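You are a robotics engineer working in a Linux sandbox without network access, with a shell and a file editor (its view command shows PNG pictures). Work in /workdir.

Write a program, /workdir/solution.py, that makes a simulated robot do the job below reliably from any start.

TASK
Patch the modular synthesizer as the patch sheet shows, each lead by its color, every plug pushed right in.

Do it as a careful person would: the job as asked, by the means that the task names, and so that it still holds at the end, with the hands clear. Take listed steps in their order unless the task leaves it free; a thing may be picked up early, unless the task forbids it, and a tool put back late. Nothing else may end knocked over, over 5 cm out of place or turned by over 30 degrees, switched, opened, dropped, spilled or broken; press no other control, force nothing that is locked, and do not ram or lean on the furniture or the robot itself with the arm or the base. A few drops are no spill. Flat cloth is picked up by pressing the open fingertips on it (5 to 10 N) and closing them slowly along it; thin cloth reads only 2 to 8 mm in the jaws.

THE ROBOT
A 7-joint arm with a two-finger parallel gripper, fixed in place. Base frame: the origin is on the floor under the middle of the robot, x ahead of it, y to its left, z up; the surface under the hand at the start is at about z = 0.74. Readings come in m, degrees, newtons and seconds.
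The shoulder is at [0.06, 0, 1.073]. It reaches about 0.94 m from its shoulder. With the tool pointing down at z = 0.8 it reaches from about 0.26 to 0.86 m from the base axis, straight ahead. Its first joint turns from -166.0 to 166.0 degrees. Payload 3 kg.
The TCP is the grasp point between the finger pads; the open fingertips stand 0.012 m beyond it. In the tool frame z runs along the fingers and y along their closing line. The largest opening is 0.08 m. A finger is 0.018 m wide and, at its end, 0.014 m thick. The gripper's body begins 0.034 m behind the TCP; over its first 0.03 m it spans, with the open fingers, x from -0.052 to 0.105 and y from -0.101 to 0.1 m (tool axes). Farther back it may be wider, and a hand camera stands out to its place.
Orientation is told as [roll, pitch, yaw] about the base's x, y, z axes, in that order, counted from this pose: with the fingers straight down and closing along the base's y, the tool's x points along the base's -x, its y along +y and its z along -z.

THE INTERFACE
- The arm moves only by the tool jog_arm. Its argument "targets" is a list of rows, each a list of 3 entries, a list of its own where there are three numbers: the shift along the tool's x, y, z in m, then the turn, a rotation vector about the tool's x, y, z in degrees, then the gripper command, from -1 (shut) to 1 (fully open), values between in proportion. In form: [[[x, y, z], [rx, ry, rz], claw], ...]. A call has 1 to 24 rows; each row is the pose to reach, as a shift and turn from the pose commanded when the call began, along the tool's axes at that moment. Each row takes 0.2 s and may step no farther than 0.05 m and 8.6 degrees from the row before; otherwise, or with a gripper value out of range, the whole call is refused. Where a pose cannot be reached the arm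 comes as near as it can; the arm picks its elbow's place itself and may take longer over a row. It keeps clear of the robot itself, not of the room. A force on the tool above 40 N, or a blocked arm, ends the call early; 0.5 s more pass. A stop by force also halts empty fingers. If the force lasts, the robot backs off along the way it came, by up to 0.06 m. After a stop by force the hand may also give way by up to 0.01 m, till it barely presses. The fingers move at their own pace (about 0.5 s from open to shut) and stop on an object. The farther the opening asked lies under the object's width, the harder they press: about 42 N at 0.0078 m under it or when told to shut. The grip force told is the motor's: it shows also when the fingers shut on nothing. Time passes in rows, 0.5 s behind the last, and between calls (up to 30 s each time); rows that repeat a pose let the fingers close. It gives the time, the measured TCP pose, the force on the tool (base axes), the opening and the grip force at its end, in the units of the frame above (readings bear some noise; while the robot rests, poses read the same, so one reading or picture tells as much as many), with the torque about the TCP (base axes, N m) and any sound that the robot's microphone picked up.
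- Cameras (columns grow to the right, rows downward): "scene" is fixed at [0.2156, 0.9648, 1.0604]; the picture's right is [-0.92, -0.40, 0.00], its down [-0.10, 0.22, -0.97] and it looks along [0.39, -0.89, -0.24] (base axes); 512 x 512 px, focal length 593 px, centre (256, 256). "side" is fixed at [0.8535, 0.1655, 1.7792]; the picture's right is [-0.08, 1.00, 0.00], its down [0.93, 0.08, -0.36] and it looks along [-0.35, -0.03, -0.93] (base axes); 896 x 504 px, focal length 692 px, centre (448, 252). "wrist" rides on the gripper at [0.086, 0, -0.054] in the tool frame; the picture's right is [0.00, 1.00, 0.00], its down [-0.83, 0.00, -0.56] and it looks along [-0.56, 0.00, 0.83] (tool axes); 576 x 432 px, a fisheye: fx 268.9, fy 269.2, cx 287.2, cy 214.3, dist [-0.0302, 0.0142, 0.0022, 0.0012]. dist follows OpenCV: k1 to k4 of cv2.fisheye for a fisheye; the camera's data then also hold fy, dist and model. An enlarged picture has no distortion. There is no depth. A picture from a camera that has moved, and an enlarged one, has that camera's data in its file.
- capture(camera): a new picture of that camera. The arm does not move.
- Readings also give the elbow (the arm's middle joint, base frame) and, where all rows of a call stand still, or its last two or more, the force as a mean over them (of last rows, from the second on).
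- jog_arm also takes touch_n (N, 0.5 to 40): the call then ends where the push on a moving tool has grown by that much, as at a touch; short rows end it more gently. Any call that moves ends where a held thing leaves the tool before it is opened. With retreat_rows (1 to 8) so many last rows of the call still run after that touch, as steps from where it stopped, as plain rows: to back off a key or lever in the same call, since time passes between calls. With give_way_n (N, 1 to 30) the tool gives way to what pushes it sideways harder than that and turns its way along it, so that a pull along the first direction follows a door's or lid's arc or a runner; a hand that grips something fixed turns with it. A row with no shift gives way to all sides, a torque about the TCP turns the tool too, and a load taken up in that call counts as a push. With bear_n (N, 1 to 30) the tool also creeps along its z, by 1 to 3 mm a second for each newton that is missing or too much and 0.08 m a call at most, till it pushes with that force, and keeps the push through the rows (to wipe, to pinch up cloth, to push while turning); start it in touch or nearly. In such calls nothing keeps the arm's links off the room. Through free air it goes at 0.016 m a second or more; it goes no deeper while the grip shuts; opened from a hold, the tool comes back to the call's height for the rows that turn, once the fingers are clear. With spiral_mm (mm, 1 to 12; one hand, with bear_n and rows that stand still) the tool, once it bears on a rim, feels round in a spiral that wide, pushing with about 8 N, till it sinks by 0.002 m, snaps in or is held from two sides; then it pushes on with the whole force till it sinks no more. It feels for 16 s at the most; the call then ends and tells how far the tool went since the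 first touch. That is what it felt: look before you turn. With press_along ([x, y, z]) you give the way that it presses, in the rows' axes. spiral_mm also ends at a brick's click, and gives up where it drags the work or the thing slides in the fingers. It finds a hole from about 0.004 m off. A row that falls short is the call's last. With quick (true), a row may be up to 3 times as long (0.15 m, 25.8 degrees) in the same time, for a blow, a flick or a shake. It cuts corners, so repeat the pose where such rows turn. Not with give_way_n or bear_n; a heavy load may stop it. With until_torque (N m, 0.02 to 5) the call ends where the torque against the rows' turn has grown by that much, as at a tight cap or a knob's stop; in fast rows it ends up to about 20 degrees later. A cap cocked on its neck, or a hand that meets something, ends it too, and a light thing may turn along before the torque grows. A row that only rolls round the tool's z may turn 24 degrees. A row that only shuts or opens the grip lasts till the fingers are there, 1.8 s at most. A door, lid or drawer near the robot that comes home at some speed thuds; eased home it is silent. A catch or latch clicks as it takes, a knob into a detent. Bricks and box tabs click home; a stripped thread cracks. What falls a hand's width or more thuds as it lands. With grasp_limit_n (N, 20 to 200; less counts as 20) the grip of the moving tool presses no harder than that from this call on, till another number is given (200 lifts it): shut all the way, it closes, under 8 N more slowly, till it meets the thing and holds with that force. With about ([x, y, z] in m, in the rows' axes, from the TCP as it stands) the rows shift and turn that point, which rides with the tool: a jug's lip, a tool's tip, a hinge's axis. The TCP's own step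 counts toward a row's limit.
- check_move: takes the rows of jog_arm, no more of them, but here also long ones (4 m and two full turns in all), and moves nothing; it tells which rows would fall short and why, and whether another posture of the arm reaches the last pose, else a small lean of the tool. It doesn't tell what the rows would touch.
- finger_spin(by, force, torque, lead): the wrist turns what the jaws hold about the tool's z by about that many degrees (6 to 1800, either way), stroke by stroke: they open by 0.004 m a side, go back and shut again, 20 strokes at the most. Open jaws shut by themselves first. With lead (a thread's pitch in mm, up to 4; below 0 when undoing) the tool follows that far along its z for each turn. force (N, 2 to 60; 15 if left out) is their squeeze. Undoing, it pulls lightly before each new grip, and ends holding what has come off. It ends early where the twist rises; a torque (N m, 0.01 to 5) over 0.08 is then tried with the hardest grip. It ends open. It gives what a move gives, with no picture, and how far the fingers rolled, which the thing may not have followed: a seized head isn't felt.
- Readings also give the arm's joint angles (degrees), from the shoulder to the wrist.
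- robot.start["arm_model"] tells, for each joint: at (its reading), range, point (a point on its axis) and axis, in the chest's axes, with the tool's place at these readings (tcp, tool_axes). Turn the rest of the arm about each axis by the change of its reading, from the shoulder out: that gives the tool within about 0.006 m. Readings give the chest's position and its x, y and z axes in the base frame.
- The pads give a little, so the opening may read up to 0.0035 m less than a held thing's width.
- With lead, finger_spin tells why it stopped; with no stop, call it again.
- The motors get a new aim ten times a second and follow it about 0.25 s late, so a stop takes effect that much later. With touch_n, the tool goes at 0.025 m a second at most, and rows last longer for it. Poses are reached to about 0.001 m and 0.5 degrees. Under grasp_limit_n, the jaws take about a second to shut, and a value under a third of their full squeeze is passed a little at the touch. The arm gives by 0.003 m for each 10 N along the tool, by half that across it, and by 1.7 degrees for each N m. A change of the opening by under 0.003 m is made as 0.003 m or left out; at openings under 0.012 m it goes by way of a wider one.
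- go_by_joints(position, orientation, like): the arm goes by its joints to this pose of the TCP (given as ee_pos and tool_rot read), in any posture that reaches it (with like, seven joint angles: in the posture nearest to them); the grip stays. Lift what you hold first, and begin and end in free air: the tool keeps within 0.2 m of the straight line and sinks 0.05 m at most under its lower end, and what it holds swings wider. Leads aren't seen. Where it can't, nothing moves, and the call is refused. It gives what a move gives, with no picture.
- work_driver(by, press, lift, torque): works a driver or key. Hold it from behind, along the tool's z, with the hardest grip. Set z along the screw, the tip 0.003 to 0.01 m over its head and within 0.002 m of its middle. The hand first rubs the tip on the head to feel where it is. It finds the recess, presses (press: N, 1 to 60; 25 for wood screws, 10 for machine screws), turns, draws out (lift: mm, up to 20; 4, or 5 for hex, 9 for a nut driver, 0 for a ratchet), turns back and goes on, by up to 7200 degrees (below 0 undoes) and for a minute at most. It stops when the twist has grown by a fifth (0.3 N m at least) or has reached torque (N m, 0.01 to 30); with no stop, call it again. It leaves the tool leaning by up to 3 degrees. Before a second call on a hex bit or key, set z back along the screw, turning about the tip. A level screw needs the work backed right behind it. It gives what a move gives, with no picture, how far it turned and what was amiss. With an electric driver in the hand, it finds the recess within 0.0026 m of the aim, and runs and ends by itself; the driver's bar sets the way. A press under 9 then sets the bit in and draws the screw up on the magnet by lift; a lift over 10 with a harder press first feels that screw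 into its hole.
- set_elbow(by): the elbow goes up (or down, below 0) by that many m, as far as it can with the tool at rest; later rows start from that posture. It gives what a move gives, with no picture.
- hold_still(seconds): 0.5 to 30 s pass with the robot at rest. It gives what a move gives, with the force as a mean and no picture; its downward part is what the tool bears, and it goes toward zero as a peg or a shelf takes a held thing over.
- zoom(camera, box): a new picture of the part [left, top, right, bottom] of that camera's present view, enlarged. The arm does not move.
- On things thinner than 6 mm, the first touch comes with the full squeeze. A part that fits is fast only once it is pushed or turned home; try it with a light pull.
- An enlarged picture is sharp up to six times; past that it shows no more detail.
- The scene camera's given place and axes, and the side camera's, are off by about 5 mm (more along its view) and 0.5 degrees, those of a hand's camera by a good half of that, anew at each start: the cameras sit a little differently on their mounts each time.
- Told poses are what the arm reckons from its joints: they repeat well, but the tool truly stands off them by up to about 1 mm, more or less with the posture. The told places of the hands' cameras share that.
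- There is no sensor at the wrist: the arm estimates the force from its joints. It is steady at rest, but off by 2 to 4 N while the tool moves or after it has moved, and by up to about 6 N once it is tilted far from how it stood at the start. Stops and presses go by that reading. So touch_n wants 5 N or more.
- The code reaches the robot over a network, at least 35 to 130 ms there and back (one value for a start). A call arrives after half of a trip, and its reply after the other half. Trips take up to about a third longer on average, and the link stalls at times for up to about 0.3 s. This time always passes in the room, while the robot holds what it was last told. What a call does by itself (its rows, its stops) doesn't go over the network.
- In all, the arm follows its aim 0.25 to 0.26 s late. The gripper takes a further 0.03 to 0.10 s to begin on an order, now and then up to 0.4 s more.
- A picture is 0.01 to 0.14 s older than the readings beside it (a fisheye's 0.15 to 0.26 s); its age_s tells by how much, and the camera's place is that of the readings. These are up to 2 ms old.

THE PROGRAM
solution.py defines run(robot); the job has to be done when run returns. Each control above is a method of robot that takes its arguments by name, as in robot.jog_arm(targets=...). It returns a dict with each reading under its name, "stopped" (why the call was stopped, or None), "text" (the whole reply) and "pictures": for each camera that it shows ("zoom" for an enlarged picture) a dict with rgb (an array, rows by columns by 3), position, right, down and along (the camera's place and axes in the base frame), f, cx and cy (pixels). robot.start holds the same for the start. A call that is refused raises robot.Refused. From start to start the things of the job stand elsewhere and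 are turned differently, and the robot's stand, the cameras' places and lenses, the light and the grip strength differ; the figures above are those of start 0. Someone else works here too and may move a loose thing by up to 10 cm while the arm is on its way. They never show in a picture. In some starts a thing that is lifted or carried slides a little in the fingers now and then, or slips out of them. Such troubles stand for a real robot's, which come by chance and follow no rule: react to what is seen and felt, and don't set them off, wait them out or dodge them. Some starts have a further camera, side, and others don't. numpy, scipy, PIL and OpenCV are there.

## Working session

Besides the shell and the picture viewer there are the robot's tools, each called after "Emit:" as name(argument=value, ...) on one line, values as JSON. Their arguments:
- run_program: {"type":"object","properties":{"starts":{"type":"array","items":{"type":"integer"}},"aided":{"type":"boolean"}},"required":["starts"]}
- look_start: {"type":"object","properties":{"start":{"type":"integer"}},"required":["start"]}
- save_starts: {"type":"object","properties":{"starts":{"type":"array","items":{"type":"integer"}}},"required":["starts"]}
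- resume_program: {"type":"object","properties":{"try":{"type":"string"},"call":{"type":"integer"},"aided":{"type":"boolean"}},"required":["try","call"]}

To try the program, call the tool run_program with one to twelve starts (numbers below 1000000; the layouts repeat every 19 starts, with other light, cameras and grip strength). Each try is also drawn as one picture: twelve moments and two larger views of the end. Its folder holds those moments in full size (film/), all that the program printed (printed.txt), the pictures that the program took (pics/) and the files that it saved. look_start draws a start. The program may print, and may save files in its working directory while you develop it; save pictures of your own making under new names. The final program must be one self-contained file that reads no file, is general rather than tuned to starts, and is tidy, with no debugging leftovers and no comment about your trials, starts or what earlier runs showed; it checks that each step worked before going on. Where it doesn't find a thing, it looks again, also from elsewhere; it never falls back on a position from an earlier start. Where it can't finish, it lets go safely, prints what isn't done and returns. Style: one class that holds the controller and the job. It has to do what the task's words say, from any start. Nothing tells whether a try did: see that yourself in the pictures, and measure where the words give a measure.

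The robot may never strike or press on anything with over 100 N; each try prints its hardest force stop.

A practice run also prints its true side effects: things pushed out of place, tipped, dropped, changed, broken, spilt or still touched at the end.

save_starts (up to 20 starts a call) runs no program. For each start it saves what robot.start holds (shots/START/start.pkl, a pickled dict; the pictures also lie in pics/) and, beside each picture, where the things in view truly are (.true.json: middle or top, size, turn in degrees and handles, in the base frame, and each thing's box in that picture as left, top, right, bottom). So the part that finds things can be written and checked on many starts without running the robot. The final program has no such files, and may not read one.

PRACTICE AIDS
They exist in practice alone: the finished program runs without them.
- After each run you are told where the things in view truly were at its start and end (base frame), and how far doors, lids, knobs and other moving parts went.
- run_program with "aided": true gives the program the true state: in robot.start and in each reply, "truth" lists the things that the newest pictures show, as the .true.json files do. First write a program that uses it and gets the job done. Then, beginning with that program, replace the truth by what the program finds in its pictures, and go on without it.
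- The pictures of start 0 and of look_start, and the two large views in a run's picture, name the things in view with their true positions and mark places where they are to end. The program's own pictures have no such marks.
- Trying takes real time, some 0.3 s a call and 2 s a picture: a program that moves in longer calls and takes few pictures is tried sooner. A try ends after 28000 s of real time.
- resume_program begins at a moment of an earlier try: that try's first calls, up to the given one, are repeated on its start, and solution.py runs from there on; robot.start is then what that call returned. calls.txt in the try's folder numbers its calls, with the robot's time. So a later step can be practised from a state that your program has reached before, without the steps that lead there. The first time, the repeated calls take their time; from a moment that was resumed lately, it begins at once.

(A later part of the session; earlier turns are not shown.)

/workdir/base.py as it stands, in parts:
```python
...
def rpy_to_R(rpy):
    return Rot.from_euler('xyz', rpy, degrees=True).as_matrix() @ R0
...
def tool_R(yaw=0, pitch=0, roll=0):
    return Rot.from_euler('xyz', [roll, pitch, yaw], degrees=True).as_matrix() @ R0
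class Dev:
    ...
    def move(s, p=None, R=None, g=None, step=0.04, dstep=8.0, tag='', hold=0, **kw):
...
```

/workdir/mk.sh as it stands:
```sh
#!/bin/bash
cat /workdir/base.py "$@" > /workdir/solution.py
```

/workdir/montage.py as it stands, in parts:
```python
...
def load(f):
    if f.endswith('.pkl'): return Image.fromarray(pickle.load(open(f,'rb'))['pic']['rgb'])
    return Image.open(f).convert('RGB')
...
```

View /workdir/view/m.png

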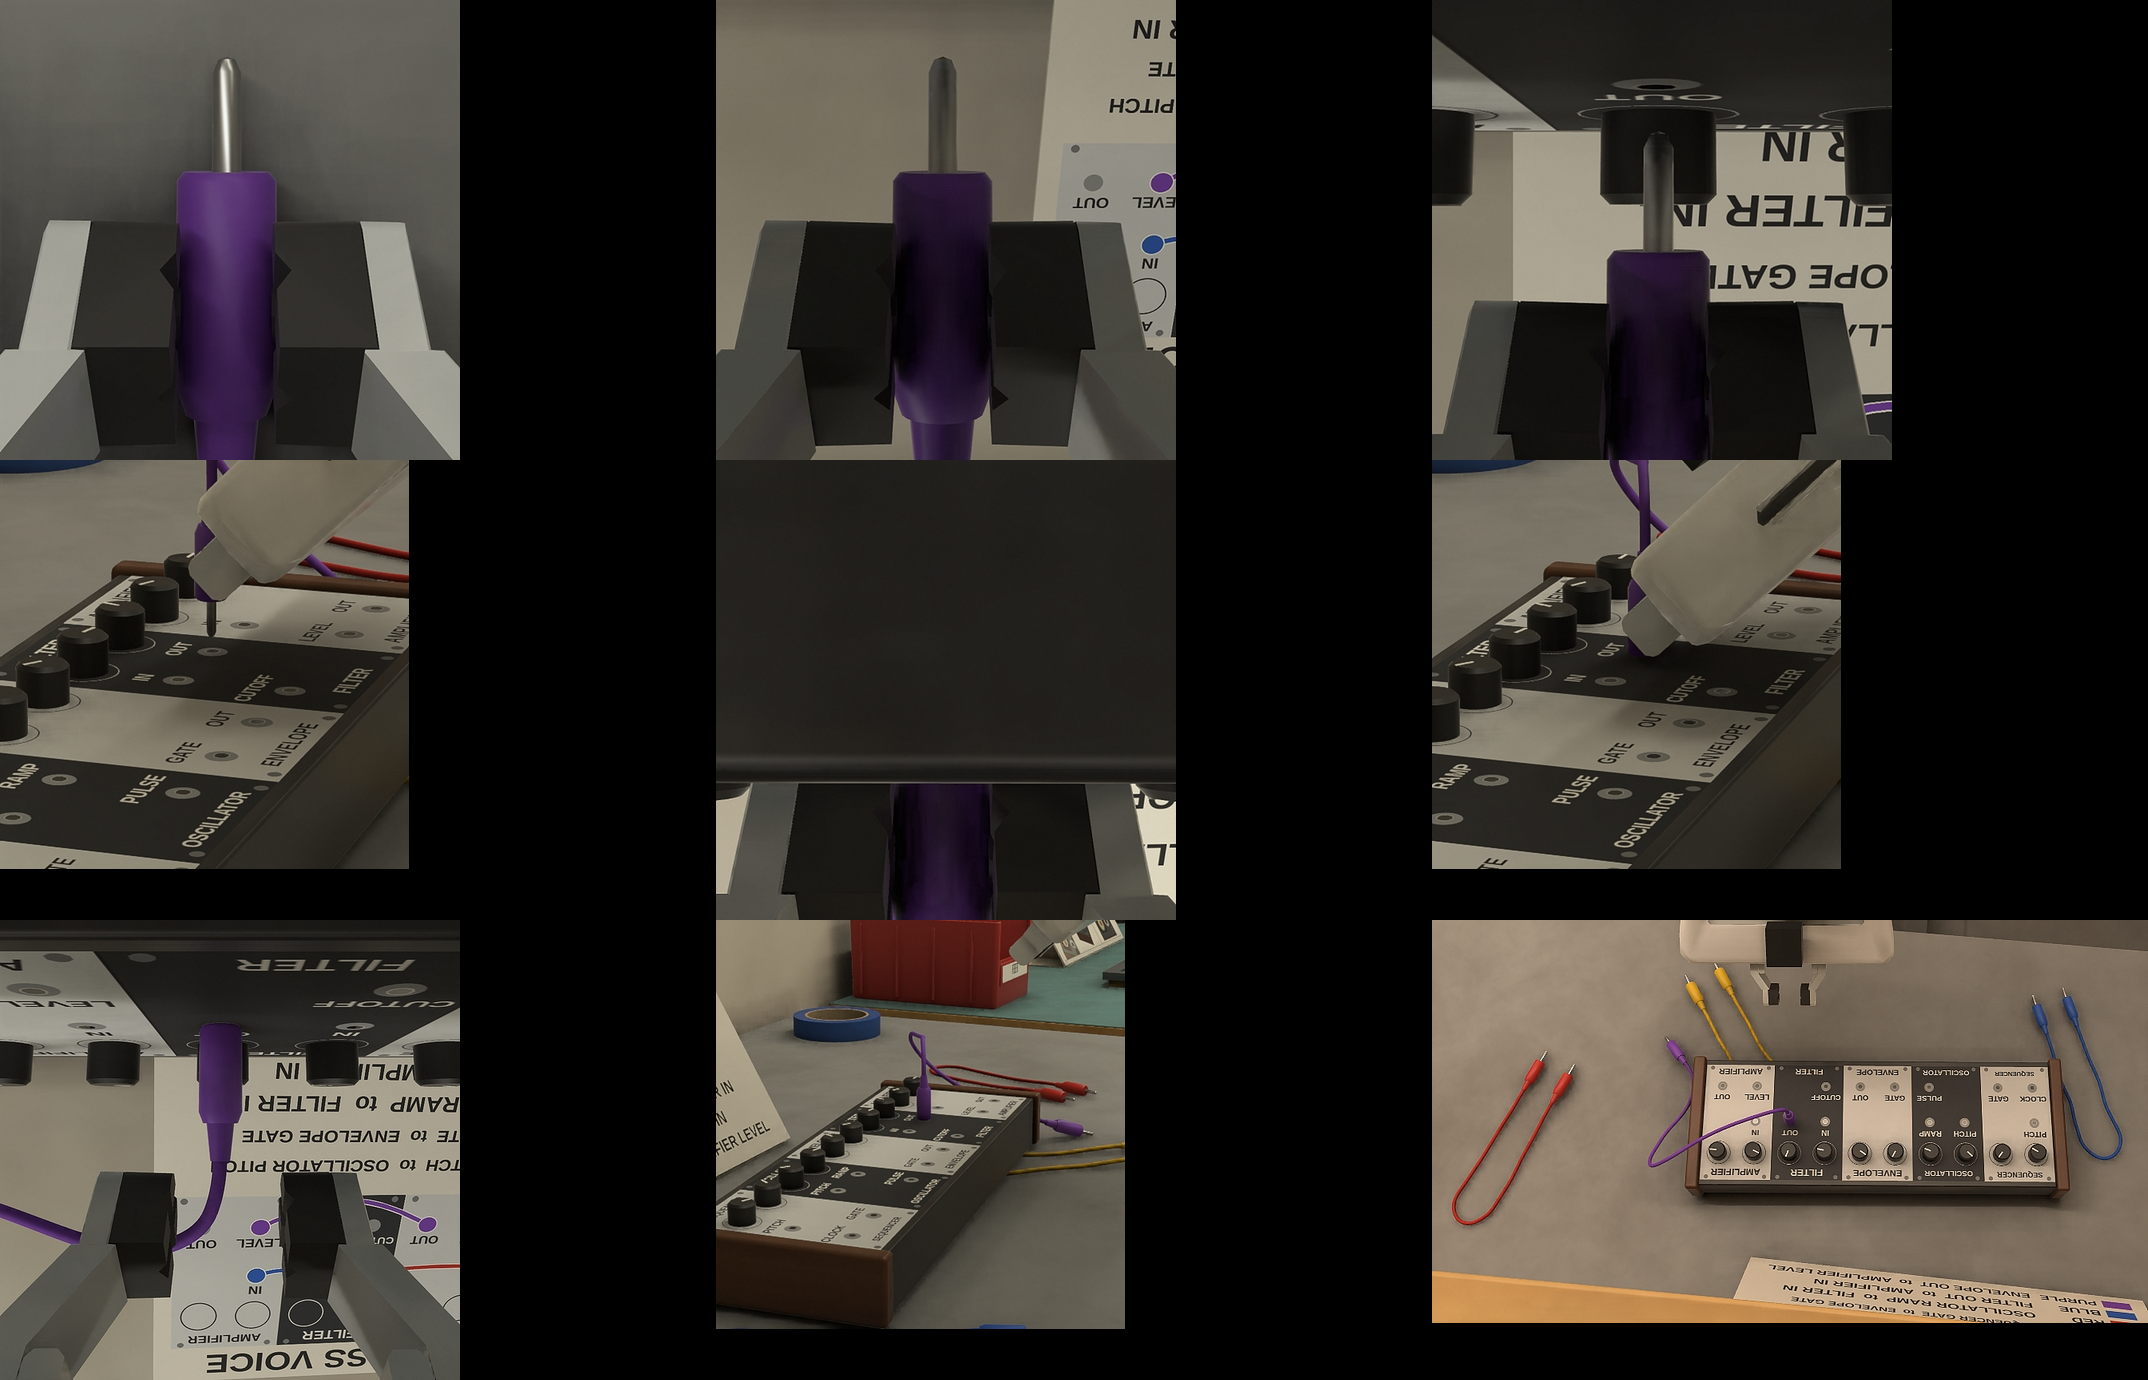

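```bash
cd /workdir; cat > t3.py <<'EOF'
import pickle,cv2,numpy as np
a=pickle.load(open('runs/005_start0/a0.pkl','rb'))['pic']['rgb']
b=pickle.load(open('runs/005_start0/a2.pkl','rb'))['pic']['rgb']
c=pickle.load(open('runs/004_start0/a0.pkl','rb'))['pic']['rgb']
g=lambda x:(255*(x/255.)**0.6).astype(np.uint8)
M=np.hstack([g(a[50:576,200:370]),g(b[50:576,200:370]),g(c[0:526,200:370])])
cv2.imwrite('view/m.png',cv2.resize(M[...,::-1],None,fx=2.5,fy=2.5,interpolation=cv2.INTER_NEAREST))
print(a[250,212:232].tolist())
EOF
python3 t3.py
```

```text
[[61, 59, 56], [59, 57, 55], [59, 58, 55], [58, 57, 54], [57, 56, 53], [56, 55, 52], [55, 54, 52], [52, 50, 50], [55, 49, 55], [77, 64, 84], [78, 58, 93], [69, 44, 88], [72, 44, 93], [71, 41, 93], [72, 42, 95], [72, 41, 95], [72, 39, 95], [72, 39, 96], [73, 40, 98], [74, 40, 99]]
```

View /workdir/view/m.png

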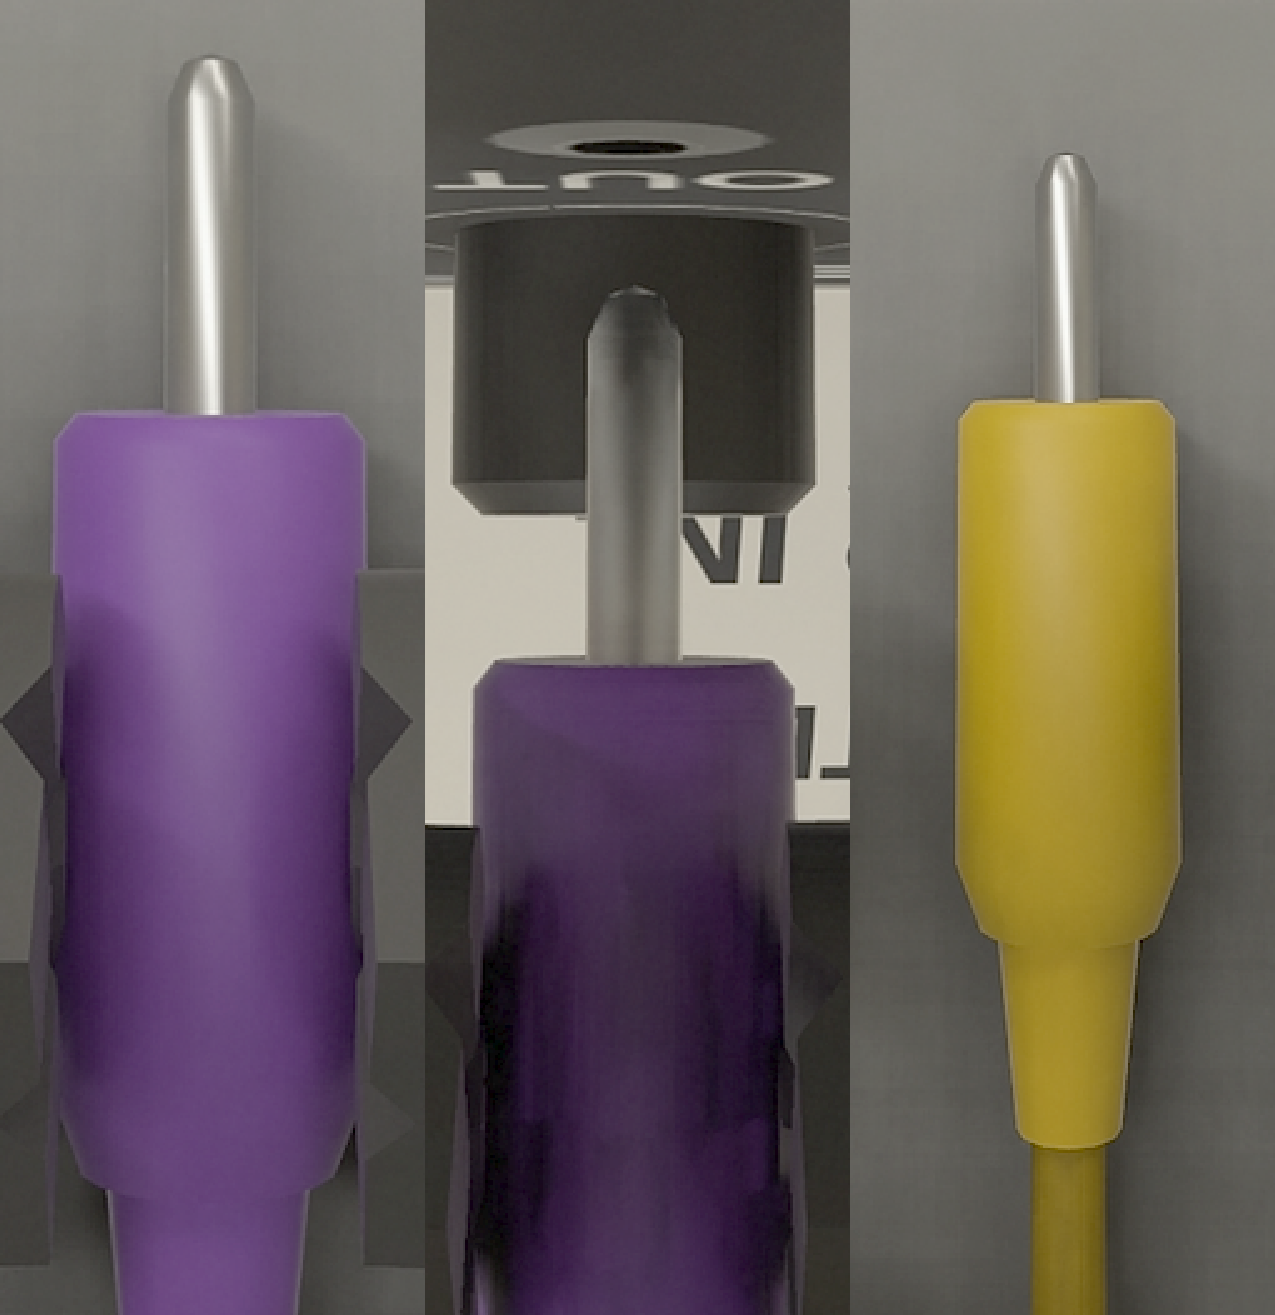

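```bash
cd /workdir; cat > e5.py <<'EOF'
SY = {(0.378): (0.587, 0.159, 5), 0.4015: (0.28, 0.42, 57), 0.4163: (0.82, 0.0, 0), 0.4297: (0.54, 0.18, -17)}
def run(robot):
    d = Dev(robot)
    d.note = lambda o, tag='': (setattr(d, 'last', o), o)[1]
    x, y, yaw = SY[robot.start['ee_pos'][0]]
    a = np.radians(yaw); u = np.array([np.cos(a), np.sin(a), 0]); v = np.array([-u[1], u[0], 0]); C = np.array([x, y, 0.74])
    def go(uu, vv, z, pitch, n=1, dy=0):
        p0, R0_ = d.p.copy(), d.R.copy(); p1 = C + uu * u + vv * v + [0, 0, z]; R1 = tool_R(yaw + dy, pitch)
        rv = Rot.from_matrix(R0_.T @ R1).as_rotvec()
        for k in range(1, n + 1):
            t0 = d.last['t']
            o = d.move(p0 + (p1 - p0) * k / n, R0_ @ Rot.from_rotvec(rv * k / n).as_matrix())
            e = np.linalg.norm(d.p - o['ee_pos']) * 1000; ea = Rot.from_matrix(d.R.T @ rpy_to_R(o['tool_rot'])).magnitude() * 57.3
            print(f"{uu:.2f} {vv:.2f} {z:.2f} p{o['tool_rot'][1]:.0f} dt{o['t']-t0:.1f} e{e:.1f} {ea:.1f}", np.round(o['joint angles']).astype(int).tolist(), np.round(o['elbow'], 2).tolist(), o['stopped'] or '')
    go(-0.19, 0, 0.2, 0)
    for vv, uu in ((0.171, 0), (-0.133, -0.04), (0.019, -0.04)):
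        go(-0.19, 0, 0.04, 45)
        go(-0.19, 0, 0.10, 45)
        go(uu - 0.01, vv, 0.15, -45, 3)
        go(uu - 0.01, vv, 0.075, -45)
        go(uu - 0.04, vv, 0.15, -45)
        go(-0.19, 0, 0.10, 45, 3)
EOF
./mk.sh e5.py
```

```text
(no output)
```

Emit:
run_program(starts=[0,5,7,4])

```text
start 0: the program ran to its end; ended at 46 s after 31 calls; force stops 0; side effects: none; picture: runs/006_start0/film.png
truly, at the start (base frame, m): yellow patch lead middle [0.513, 0.003, 0.743]; yellow patch plug middle [0.415, -0.041, 0.746], turned -56.0 degrees; yellow patch plug middle [0.436, -0.072, 0.746], turned -56.0 degrees; green patch lead middle [0.605, 0.535, 0.743]; green patch plug middle [0.498, 0.52, 0.746], turned -72.0 degrees; green patch plug middle [0.51, 0.484, 0.746], turned -72.0 degrees; red patch lead middle [0.657, -0.258, 0.743]; red patch plug middle [0.563, -0.205, 0.746], turned -109.0 degrees; red patch plug middle [0.55, -0.24, 0.746], turned -109.0 degrees; blue patch lead middle [0.521, 0.394, 0.743]; blue patch plug middle [0.415, 0.375, 0.746], turned -70.0 degrees; blue patch plug middle [0.428, 0.34, 0.746], turned -70.0 degrees; purple patch lead middle [0.529, -0.263, 0.743]; purple patch plug middle [0.42, -0.254, 0.746], turned -60.0 degrees; purple patch plug middle [0.439, -0.287, 0.746], turned -60.0 degrees; modular synthesizer middle [0.587, 0.159, 0.77], turned -85.0 degrees
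truly, at the end (base frame, m): yellow patch lead middle [0.513, 0.003, 0.743]; yellow patch plug middle [0.415, -0.041, 0.746], turned -56.0 degrees; yellow patch plug middle [0.436, -0.072, 0.746], turned -56.0 degrees; green patch lead middle [0.605, 0.535, 0.743]; green patch plug middle [0.498, 0.52, 0.746], turned -72.0 degrees; green patch plug middle [0.51, 0.484, 0.746], turned -72.0 degrees; red patch lead middle [0.657, -0.258, 0.743]; red patch plug middle [0.563, -0.205, 0.746], turned -109.0 degrees; red patch plug middle [0.55, -0.24, 0.746], turned -109.0 degrees; blue patch lead middle [0.521, 0.394, 0.743]; blue patch plug middle [0.415, 0.375, 0.746], turned -70.0 degrees; blue patch plug middle [0.428, 0.34, 0.746], turned -70.0 degrees; purple patch lead middle [0.529, -0.263, 0.743]; purple patch plug middle [0.42, -0.254, 0.746], turned -60.0 degrees; purple patch plug middle [0.439, -0.287, 0.746], turned -60.0 degrees; modular synthesizer middle [0.587, 0.159, 0.77], turned -85.0 degrees
 [23, 20, -4, 131, 11, 74, 6] [0.23, 0.06, 1.34] 
-0.01 0.17 0.15 p15 dt1.4 e0.6 0.4 [28, 11, -2, 138, 8, 45, 15] [0.19, 0.07, 1.37] 
-0.01 0.17 0.15 p-15 dt1.3 e1.0 0.2 [40, 12, -10, 142, -18, 14, 43] [0.18, 0.08, 1.36] 
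-0.01 0.17 0.15 p-45 dt2.1 e1.0 0.0 [96, 48, -70, 132, -48, -18, 97] [0.11, 0.26, 1.26] 
-0.01 0.17 0.07 p-45 dt1.8 e0.5 0.0 [93, 59, -62, 131, -31, -24, 90] [0.12, 0.3, 1.2] 
-0.04 0.17 0.15 p-45 dt1.1 e0.7 0.1 [103, 45, -70, 140, -35, -18, 85] [0.08, 0.26, 1.27] 
-0.19 0.00 0.10 p-15 dt1.6 e1.0 0.1 [49, 10, -17, 145, -18, 12, 44] [0.17, 0.08, 1.37] 
-0.19 0.00 0.10 p15 dt1.3 e0.4 0.2 [35, 10, -8, 140, 10, 44, 14] [0.18, 0.07, 1.37] 
-0.19 0.00 0.10 p45 dt1.4 e0.8 0.2 [28, 20, -10, 131, 13, 74, 4] [0.23, 0.07, 1.34] 
-0.19 0.00 0.04 p45 dt1.1 e0.3 0.2 [27, 29, -8, 129, 14, 68, 2] [0.26, 0.09, 1.31] 
-0.19 0.00 0.10 p45 dt1.0 e0.5 0.3 [27, 20, -9, 131, 12, 74, 4] [0.23, 0.07, 1.34] 
-0.05 -0.13 0.15 p15 dt1.3 e0.5 0.3 [27, 6, -12, 146, 6, 44, 4] [0.17, 0.03, 1.38] 
-0.05 -0.13 0.15 p-15 dt1.5 e0.6 0.4 [24, 3, -16, 158, -2, 5, 5] [0.16, 0.02, 1.38] 
-0.05 -0.13 0.15 p-45 dt3.9 e0.3 0.2 [93, 45, -79, 147, 138, 34, -101] [0.13, 0.24, 1.28] 
-0.05 -0.13 0.07 p-45 dt1.0 e0.7 0.2 [84, 55, -66, 144, 151, 40, -105] [0.16, 0.27, 1.23] 
-0.08 -0.13 0.15 p-45 dt1.2 e0.6 0.1 [99, 44, -82, 152, 140, 34, -104] [0.11, 0.24, 1.29] 
-0.19 0.00 0.10 p-15 dt1.3 e0.1 0.1 [103, 26, -82, 154, 73, 22, -49] [0.11, 0.16, 1.35] 
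-0.19 0.00 0.10 p15 dt1.5 e0.2 0.2 [98, 35, -80, 144, 46, 57, -25] [0.11, 0.2, 1.32] 
-0.19 0.00 0.10 p45 dt1.5 e0.5 0.3 [81, 42, -63, 128, 38, 88, -18] [0.17, 0.23, 1.28] 
-0.19 0.00 0.04 p45 dt0.9 e0.2 0.2 [75, 49, -55, 126, 44, 84, -21] [0.2, 0.24, 1.24] 
-0.19 0.00 0.10 p45 dt1.0 e1.0 0.3 [81, 42, -63, 128, 38, 88, -18] [0.17, 0.22, 1.28] 
-0.05 0.02 0.15 p15 dt1.3 e1.0 0.3 [99, 36, -76, 140, 47, 58, -18] [0.11, 0.21, 1.32] 
-0.05 0.02 0.15 p-15 dt1.4 e0.3 0.2 [107, 32, -75, 148, 69, 24, -31] [0.08, 0.2, 1.33] 
-0.05 0.02 0.15 p-45 dt2.5 e0.7 0.1 [108, 51, -72, 140, 138, 18, -81] [0.05, 0.27, 1.25] 
-0.05 0.02 0.07 p-45 dt0.9 e0.6 0.2 [103, 63, -63, 137, 150, 24, -83] [0.06, 0.31, 1.18] 
-0.08 0.02 0.15 p-45 dt1.3 e0.9 0.2 [114, 50, -74, 144, 140, 18, -82] [0.03, 0.27, 1.26] 
-0.19 0.00 0.10 p-15 dt2.2 e0.3 0.2 [110, 24, -75, 152, 61, 17, -25] [0.09, 0.16, 1.35] 
-0.19 0.00 0.10 p15 dt1.4 e0.6 0.2 [100, 29, -75, 143, 41, 54, -15] [0.11, 0.18, 1.34] 
-0.19 0.00 0.10 p45 dt1.4 e0.7 0.2 [77, 39, -59, 128, 35, 86, -16] [0.18, 0.21, 1.29]

start 5: the program ran to its end; ended at 38 s after 31 calls; force stops 0; side effects: none; picture: runs/006_start5/film.png
truly, at the start (base frame, m): yellow patch lead middle [0.466, 0.159, 0.743]; yellow patch plug middle [0.371, 0.107, 0.746], turned -51.0 degrees; yellow patch plug middle [0.395, 0.077, 0.746], turned -51.0 degrees; green patch lead middle [0.107, 0.693, 0.744]; green patch plug middle [0.009, 0.646, 0.746], turned -54.0 degrees; green patch plug middle [0.035, 0.614, 0.746], turned -56.0 degrees; red patch lead middle [0.616, 0.215, 0.743]; red patch plug middle [0.53, 0.15, 0.746], turned -43.0 degrees; red patch plug middle [0.558, 0.124, 0.746], turned -43.0 degrees; blue patch lead middle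 [0.064, 0.6, 0.743]; blue patch plug middle [-0.016, 0.527, 0.746], turned -37.0 degrees; blue patch plug middle [0.013, 0.503, 0.746], turned -37.0 degrees; purple patch lead middle [0.662, 0.156, 0.743]; purple patch plug middle [0.585, 0.081, 0.746], turned -36.0 degrees; purple patch plug middle [0.615, 0.059, 0.746], turned -36.0 degrees; modular synthesizer middle [0.279, 0.42, 0.77], turned -33.0 degrees
truly, at the end (base frame, m): yellow patch lead middle [0.466, 0.159, 0.743]; yellow patch plug middle [0.371, 0.107, 0.746], turned -51.0 degrees; yellow patch plug middle [0.395, 0.077, 0.746], turned -51.0 degrees; green patch lead middle [0.107, 0.693, 0.744]; green patch plug middle [0.009, 0.646, 0.746], turned -54.0 degrees; green patch plug middle [0.035, 0.614, 0.746], turned -56.0 degrees; red patch lead middle [0.616, 0.215, 0.743]; red patch plug middle [0.53, 0.15, 0.746], turned -43.0 degrees; red patch plug middle [0.558, 0.124, 0.746], turned -43.0 degrees; blue patch lead middle [0.064, 0.6, 0.743]; blue patch plug middle [-0.016, 0.527, 0.746], turned -37.0 degrees; blue patch plug middle [0.013, 0.503, 0.746], turned -37.0 degrees; purple patch lead middle [0.662, 0.156, 0.743]; purple patch plug middle [0.585, 0.081, 0.746], turned -36.0 degrees; purple patch plug middle [0.615, 0.059, 0.746], turned -36.0 degrees; modular synthesizer middle [0.279, 0.42, 0.77], turned -33.0 degrees
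 154, 6, 41, 11] [0.08, 0.08, 1.39] 
-0.01 0.17 0.15 p-15 dt1.5 e1.4 0.4 [42, 2, 32, 157, -37, 9, 53] [0.09, 0.09, 1.39] 
-0.01 0.17 0.15 p-45 dt2.1 e1.1 0.2 [2, 38, 79, 145, -123, 48, 118] [0.26, 0.09, 1.31] 
-0.01 0.17 0.07 p-45 dt0.9 e0.8 0.1 [9, 54, 68, 144, -137, 60, 119] [0.32, 0.12, 1.23] 
-0.04 0.17 0.15 p-45 dt1.2 e0.6 0.4 [-6, 61, 85, 153, -129, 68, 108] [0.35, 0.06, 1.22] 
-0.19 0.00 0.10 p-15 dt1.4 e0.6 0.3 [-19, 65, 89, 154, -95, 64, 82] [0.36, -0.01, 1.21] 
-0.19 0.00 0.10 p15 dt1.3 e0.5 0.2 [-24, 68, 87, 150, -67, 76, 62] [0.36, -0.05, 1.19] 
-0.19 0.00 0.10 p45 dt1.4 e1.5 0.4 [-23, 69, 79, 142, -48, 93, 51] [0.37, -0.04, 1.17] 
-0.19 0.00 0.04 p45 dt0.9 e0.9 0.2 [-19, 72, 70, 139, -55, 89, 51] [0.38, -0.03, 1.14] 
-0.19 0.00 0.10 p45 dt1.0 e0.4 0.4 [-24, 69, 79, 142, -48, 94, 52] [0.37, -0.05, 1.17] 
-0.05 -0.13 0.15 p15 dt1.3 e1.1 0.2 [-42, 69, 89, 153, -69, 80, 49] [0.33, -0.14, 1.19] 
-0.05 -0.13 0.15 p-15 dt1.5 e1.0 0.2 [-59, 72, 88, 161, -98, 62, 49] [0.29, -0.22, 1.17] 
-0.05 -0.13 0.15 p-45 dt1.3 e0.1 0.2 [-67, 81, 76, 159, -136, 44, 54] [0.26, -0.26, 1.1] 
-0.05 -0.13 0.07 p-45 dt1.0 e0.9 0.1 [-63, 86, 63, 154, -151, 42, 57] [0.27, -0.25, 1.06] 
-0.08 -0.13 0.15 p-45 dt1.1 e0.2 0.2 [-73, 78, 75, 163, -137, 41, 54] [0.23, -0.28, 1.12] 
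-0.19 0.00 0.10 p-15 dt2.5 e0.7 0.3 [-63, -22, 96, 152, -110, -29, 96] [0.08, 0.15, 1.36] 
-0.19 0.00 0.10 p-7 dt1.0 e42.1 21.9 [-68, -24, 106, 144, -128, -32, 118] [0.08, 0.17, 1.35] 
-0.19 0.00 0.10 p-6 dt0.7 e101.4 51.5 [-68, -25, 106, 144, -128, -33, 118] [0.07, 0.17, 1.35] 
-0.19 0.00 0.04 p-6 dt1.0 e141.2 51.3 [-84, -32, 123, 135, -122, -33, 116] [0.11, 0.21, 1.32] 
-0.19 0.00 0.10 p-7 dt0.9 e101.2 51.7 [-69, -23, 108, 144, -129, -32, 120] [0.08, 0.17, 1.35] 
-0.05 0.02 0.15 p-21 dt1.4 e88.5 35.8 [-26, -4, 64, 153, -132, -14, 116] [0.1, 0.06, 1.39] 
-0.05 0.02 0.15 p-21 dt0.8 e89.5 6.0 [-23, -4, 61, 153, -132, -13, 116] [0.11, 0.06, 1.39] 
-0.05 0.02 0.15 p-22 dt0.7 e115.8 23.5 [-15, -3, 53, 153, -130, -13, 114] [0.11, 0.06, 1.39] 
-0.05 0.02 0.07 p-21 dt1.0 e134.3 23.7 [-11, -2, 49, 154, -130, -11, 113] [0.12, 0.05, 1.39] 
-0.08 0.02 0.15 p-21 dt1.3 e122.6 23.8 [-20, -22, 55, 150, -128, -33, 117] [0.01, 0.09, 1.38] 
-0.19 0.00 0.10 p-21 dt0.8 e123.6 5.8 [-21, -22, 56, 150, -129, -33, 118] [0.01, 0.09, 1.38] 
-0.19 0.00 0.10 p-20 dt0.7 e134.8 35.5 [-21, -22, 56, 150, -129, -33, 118] [0.02, 0.09, 1.38] 
-0.19 0.00 0.10 p-20 dt0.8 e155.7 65.1 [-22, -22, 57, 150, -129, -33, 118] [0.02, 0.09, 1.38]

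start 7: the program ran to its end; ended at 40 s after 31 calls; force stops 0; side effects: none; picture: runs/006_start7/film.png
truly, at the start (base frame, m): yellow patch lead middle [0.671, -0.224, 0.743]; yellow patch plug middle [0.563, -0.22, 0.746], turned -82.0 degrees; yellow patch plug middle [0.568, -0.257, 0.746], turned -82.0 degrees; green patch lead middle [0.722, 0.382, 0.743]; green patch plug middle [0.616, 0.401, 0.746], turned -90.0 degrees; green patch plug middle [0.616, 0.363, 0.746], turned -90.0 degrees; red patch lead middle [0.67, -0.292, 0.743]; red patch plug middle [0.562, -0.296, 0.746], turned -78.0 degrees; red patch plug middle [0.57, -0.333, 0.746], turned -78.0 degrees; blue patch lead middle [0.668, 0.278, 0.743]; blue patch plug middle [0.568, 0.235, 0.746], turned -57.0 degrees; blue patch plug middle [0.588, 0.203, 0.746], turned -57.0 degrees; purple patch lead middle [0.785, -0.372, 0.743]; purple patch plug middle [0.68, -0.398, 0.746], turned -66.0 degrees; purple patch plug middle [0.696, -0.433, 0.746], turned -66.0 degrees
truly, at the end (base frame, m): yellow patch lead middle [0.671, -0.224, 0.743]; yellow patch plug middle [0.563, -0.22, 0.746], turned -82.0 degrees; yellow patch plug middle [0.568, -0.257, 0.746], turned -82.0 degrees; green patch lead middle [0.722, 0.382, 0.743]; green patch plug middle [0.616, 0.401, 0.746], turned -90.0 degrees; green patch plug middle [0.616, 0.363, 0.746], turned -90.0 degrees; red patch lead middle [0.67, -0.292, 0.743]; red patch plug middle [0.562, -0.296, 0.746], turned -78.0 degrees; red patch plug middle [0.57, -0.333, 0.746], turned -78.0 degrees; blue patch lead middle [0.668, 0.278, 0.743]; blue patch plug middle [0.568, 0.235, 0.746], turned -57.0 degrees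; blue patch plug middle [0.588, 0.203, 0.746], turned -57.0 degrees; purple patch lead middle [0.785, -0.372, 0.743]; purple patch plug middle [0.68, -0.398, 0.746], turned -66.0 degrees; purple patch plug middle [0.696, -0.433, 0.746], turned -66.0 degrees; modular synthesizer middle [0.78, 0.016, 0.77], turned -89.0 degrees
.10 p45 dt0.9 e0.5 0.2 [-6, 51, 9, 76, -5, 98, 4] [0.36, -0.02, 1.21] 
-0.01 0.17 0.15 p15 dt1.3 e0.8 0.1 [-4, 38, 10, 94, -6, 64, 8] [0.32, -0.0, 1.27] 
-0.01 0.17 0.15 p-15 dt1.4 e0.1 0.3 [1, 35, 8, 104, -15, 27, 20] [0.31, 0.02, 1.28] 
-0.01 0.17 0.15 p-45 dt1.3 e0.8 0.4 [31, 45, -24, 100, -26, -7, 47] [0.32, 0.11, 1.24] 
-0.01 0.17 0.07 p-44 dt0.9 e1.0 0.5 [33, 56, -27, 96, -22, -12, 49] [0.34, 0.13, 1.19] 
-0.04 0.17 0.15 p-45 dt1.3 e0.4 0.2 [38, 43, -30, 108, -23, -11, 47] [0.3, 0.13, 1.25] 
-0.19 0.00 0.10 p-15 dt1.4 e1.3 0.3 [-1, 32, 11, 109, -18, 25, 23] [0.3, 0.01, 1.3] 
-0.19 0.00 0.10 p15 dt1.3 e0.3 0.3 [-8, 37, 15, 96, -8, 63, 10] [0.32, -0.01, 1.28] 
-0.19 0.00 0.10 p45 dt1.5 e0.4 0.3 [-8, 51, 12, 76, -7, 98, 5] [0.36, -0.03, 1.21] 
-0.19 0.00 0.04 p45 dt0.9 e0.2 0.1 [-8, 57, 11, 74, -8, 94, 5] [0.37, -0.03, 1.17] 
-0.19 0.00 0.10 p45 dt1.0 e0.6 0.2 [-8, 51, 11, 76, -7, 98, 5] [0.36, -0.03, 1.21] 
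-0.05 -0.13 0.15 p15 dt1.3 e0.5 0.2 [-15, 36, 13, 97, -10, 62, 2] [0.31, -0.05, 1.28] 
-0.05 -0.13 0.15 p-15 dt1.4 e0.7 0.1 [-20, 31, 13, 112, -10, 23, -2] [0.28, -0.06, 1.3] 
-0.05 -0.13 0.15 p-45 dt1.5 e0.8 0.1 [-30, 39, 18, 113, -12, -14, -8] [0.3, -0.11, 1.27] 
-0.05 -0.13 0.07 p-45 dt0.9 e1.8 0.2 [-27, 49, 15, 109, -12, -20, -9] [0.33, -0.11, 1.22] 
-0.08 -0.13 0.15 p-45 dt1.2 e1.0 0.1 [-32, 36, 18, 120, -13, -18, -7] [0.29, -0.11, 1.28] 
-0.19 0.00 0.10 p-15 dt1.4 e0.6 0.3 [-22, 29, 13, 116, -10, 21, -2] [0.27, -0.06, 1.31] 
-0.19 0.00 0.10 p15 dt1.3 e0.9 0.1 [-15, 34, 13, 100, -9, 61, 2] [0.3, -0.05, 1.29] 
-0.19 0.00 0.10 p45 dt1.5 e0.6 0.3 [-8, 51, 12, 76, -7, 99, 5] [0.36, -0.03, 1.21] 
-0.19 0.00 0.04 p45 dt0.9 e0.2 0.3 [-8, 57, 11, 74, -8, 94, 5] [0.37, -0.03, 1.17] 
-0.19 0.00 0.10 p45 dt1.0 e0.4 0.2 [-8, 51, 11, 76, -7, 99, 4] [0.36, -0.03, 1.21] 
-0.05 0.02 0.15 p15 dt1.3 e0.5 0.2 [-12, 36, 14, 98, -9, 62, 6] [0.31, -0.03, 1.28] 
-0.05 0.02 0.15 p-15 dt1.4 e0.8 0.1 [-11, 30, 12, 113, -15, 23, 12] [0.29, -0.03, 1.31] 
-0.05 0.02 0.15 p-45 dt1.5 e0.4 0.3 [10, 37, -12, 116, -20, -18, 24] [0.31, 0.02, 1.28] 
-0.05 0.02 0.07 p-45 dt0.9 e0.7 0.3 [11, 48, -14, 111, -16, -24, 23] [0.35, 0.04, 1.23] 
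-0.08 0.02 0.15 p-45 dt1.2 e0.2 0.3 [12, 34, -15, 122, -17, -21, 22] [0.3, 0.03, 1.29] 
-0.19 0.00 0.10 p-15 dt1.3 e0.9 0.3 [-15, 28, 15, 117, -19, 21, 15] [0.28, -0.04, 1.32] 
-0.19 0.00 0.10 p15 dt1.4 e1.0 0.1 [-15, 35, 18, 101, -12, 61, 8] [0.3, -0.04, 1.29] 
-0.19 0.00 0.10 p45 dt1.4 e0.7 0.2 [-11, 52, 16, 76, -10, 99, 6] [0.36, -0.04, 1.21]

start 4: the program ran to its end; ended at 43 s after 31 calls; force stops 0; side effects: none; picture: runs/006_start4/film.png
truly, at the start (base frame, m): yellow patch lead middle [0.595, -0.097, 0.743]; yellow patch plug middle [0.492, -0.063, 0.746], turned -98.0 degrees; yellow patch plug middle [0.487, -0.1, 0.746], turned -98.0 degrees; green patch lead middle [0.472, 0.575, 0.743]; green patch plug middle [0.367, 0.598, 0.746], turned -92.0 degrees; green patch plug middle [0.365, 0.561, 0.746], turned -92.0 degrees; red patch lead middle [0.432, -0.15, 0.743]; red patch plug middle [0.338, -0.096, 0.746], turned -110.0 degrees; red patch plug middle [0.325, -0.131, 0.746], turned -110.0 degrees; blue patch lead middle [0.445, 0.346, 0.743]; blue patch plug middle [0.347, 0.391, 0.746], turned -105.0 degrees; blue patch plug middle [0.337, 0.354, 0.746], turned -105.0 degrees; purple patch lead middle [0.5, -0.246, 0.743]; purple patch plug middle [0.394, -0.263, 0.746], turned -71.0 degrees; purple patch plug middle [0.406, -0.299, 0.746], turned -71.0 degrees; modular synthesizer middle [0.542, 0.184, 0.77], turned -107.0 degrees
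truly, at the end (base frame, m): yellow patch lead middle [0.595, -0.097, 0.743]; yellow patch plug middle [0.492, -0.063, 0.746], turned -98.0 degrees; yellow patch plug middle [0.487, -0.1, 0.746], turned -98.0 degrees; green patch lead middle [0.472, 0.575, 0.743]; green patch plug middle [0.367, 0.598, 0.746], turned -92.0 degrees; green patch plug middle [0.365, 0.561, 0.746], turned -92.0 degrees; red patch lead middle [0.432, -0.15, 0.743]; red patch plug middle [0.338, -0.096, 0.746], turned -110.0 degrees; red patch plug middle [0.325, -0.131, 0.746], turned -110.0 degrees; blue patch lead middle [0.445, 0.346, 0.743]; blue patch plug middle [0.347, 0.391, 0.746], turned -105.0 degrees; blue patch plug middle [0.337, 0.354, 0.746], turned -105.0 degrees; purple patch lead middle [0.5, -0.246, 0.743]; purple patch plug middle [0.394, -0.263, 0.746], turned -71.0 degrees; purple patch plug middle [0.406, -0.299, 0.746], turned -71.0 degrees; modular synthesizer middle [0.542, 0.184, 0.77], turned -107.0 degrees
p15 dt1.4 e0.7 0.4 [32, 12, 1, 138, 17, 42, 37] [0.18, 0.08, 1.36] 
-0.01 0.17 0.15 p-15 dt1.5 e0.4 0.1 [48, 16, -12, 134, -22, 23, 73] [0.18, 0.11, 1.36] 
-0.01 0.17 0.15 p-45 dt1.4 e0.6 0.4 [73, 29, -38, 121, -64, 23, 117] [0.17, 0.19, 1.32] 
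-0.01 0.17 0.07 p-45 dt1.2 e1.0 0.1 [82, 46, -48, 119, -53, 10, 118] [0.16, 0.26, 1.25] 
-0.04 0.17 0.15 p-45 dt1.3 e1.0 0.3 [98, 39, -60, 128, -36, 13, 102] [0.1, 0.24, 1.29] 
-0.19 0.00 0.10 p-15 dt1.4 e0.3 0.3 [69, 16, -30, 137, -12, 21, 68] [0.16, 0.13, 1.36] 
-0.19 0.00 0.10 p15 dt1.5 e1.0 0.3 [50, 12, -16, 139, 22, 42, 33] [0.17, 0.1, 1.37] 
-0.19 0.00 0.10 p45 dt1.4 e0.3 0.1 [40, 17, -14, 136, 36, 68, 17] [0.2, 0.1, 1.35] 
-0.19 0.00 0.04 p45 dt1.0 e0.5 0.2 [40, 27, -13, 134, 40, 64, 11] [0.24, 0.13, 1.32] 
-0.19 0.00 0.10 p45 dt1.1 e0.6 0.2 [41, 17, -15, 136, 36, 68, 17] [0.2, 0.1, 1.35] 
-0.05 -0.13 0.15 p15 dt1.5 e0.8 0.1 [44, 1, -18, 153, 17, 38, 28] [0.14, 0.04, 1.39] 
-0.05 -0.13 0.15 p-15 dt1.7 e0.5 0.2 [29, -5, -15, 163, -47, 12, 75] [0.12, 0.01, 1.4] 
-0.05 -0.13 0.15 p-45 dt3.0 e0.1 0.3 [-75, -44, 96, 173, -18, -33, 72] [0.08, 0.24, 1.29] 
-0.05 -0.13 0.07 p-45 dt1.0 e69.3 0.2 [-78, -39, 104, 173, -3, -33, 59] [0.1, 0.22, 1.31] 
-0.08 -0.13 0.15 p-45 dt2.1 e68.8 0.2 [-32, -25, 76, 174, 62, -18, 1] [0.0, 0.13, 1.37] 
-0.19 0.00 0.10 p-16 dt2.2 e69.2 1.0 [-9, 2, 42, 138, 154, -33, -110] [0.14, 0.04, 1.39] 
-0.19 0.00 0.10 p-16 dt0.9 e103.5 30.6 [-10, 2, 42, 138, 156, -33, -111] [0.14, 0.04, 1.39] 
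-0.19 0.00 0.10 p-16 dt0.9 e154.0 60.6 [-10, 2, 42, 138, 156, -33, -111] [0.14, 0.04, 1.39] 
-0.19 0.00 0.04 p-16 dt1.1 e203.6 60.7 [-8, 12, 38, 133, 143, -32, -104] [0.19, 0.03, 1.37] 
-0.19 0.00 0.10 p-16 dt1.0 e154.8 61.0 [-10, 2, 43, 138, 155, -33, -110] [0.14, 0.04, 1.39] 
-0.05 0.02 0.15 p-46 dt1.5 e165.1 60.7 [-17, -12, 70, 157, 106, -33, -42] [0.04, 0.08, 1.39] 
-0.05 0.02 0.15 p-65 dt1.4 e175.7 50.0 [-35, -32, 95, 165, 89, -32, -10] [-0.04, 0.17, 1.34] 
-0.05 0.02 0.15 p-66 dt0.9 e174.5 20.5 [-35, -33, 96, 165, 88, -32, -10] [-0.04, 0.17, 1.34] 
-0.05 0.02 0.07 p-66 dt1.0 e172.7 20.8 [-58, -44, 115, 169, 57, -33, 31] [-0.0, 0.25, 1.28] 
-0.08 0.02 0.15 p-66 dt1.1 e129.9 20.5 [-44, -47, 108, 171, 62, -24, 28] [-0.06, 0.23, 1.27] 
-0.19 0.00 0.10 p-36 dt1.9 e122.3 20.7 [-27, -8, 79, 156, 114, -28, -50] [0.07, 0.08, 1.39] 
-0.19 0.00 0.10 p-9 dt1.6 e115.7 23.7 [-7, 4, 39, 139, 163, -33, -117] [0.15, 0.04, 1.38] 
-0.19 0.00 0.10 p-8 dt0.8 e126.3 53.2 [-8, 4, 39, 139, 164, -33, -118] [0.15, 0.04, 1.38]
```

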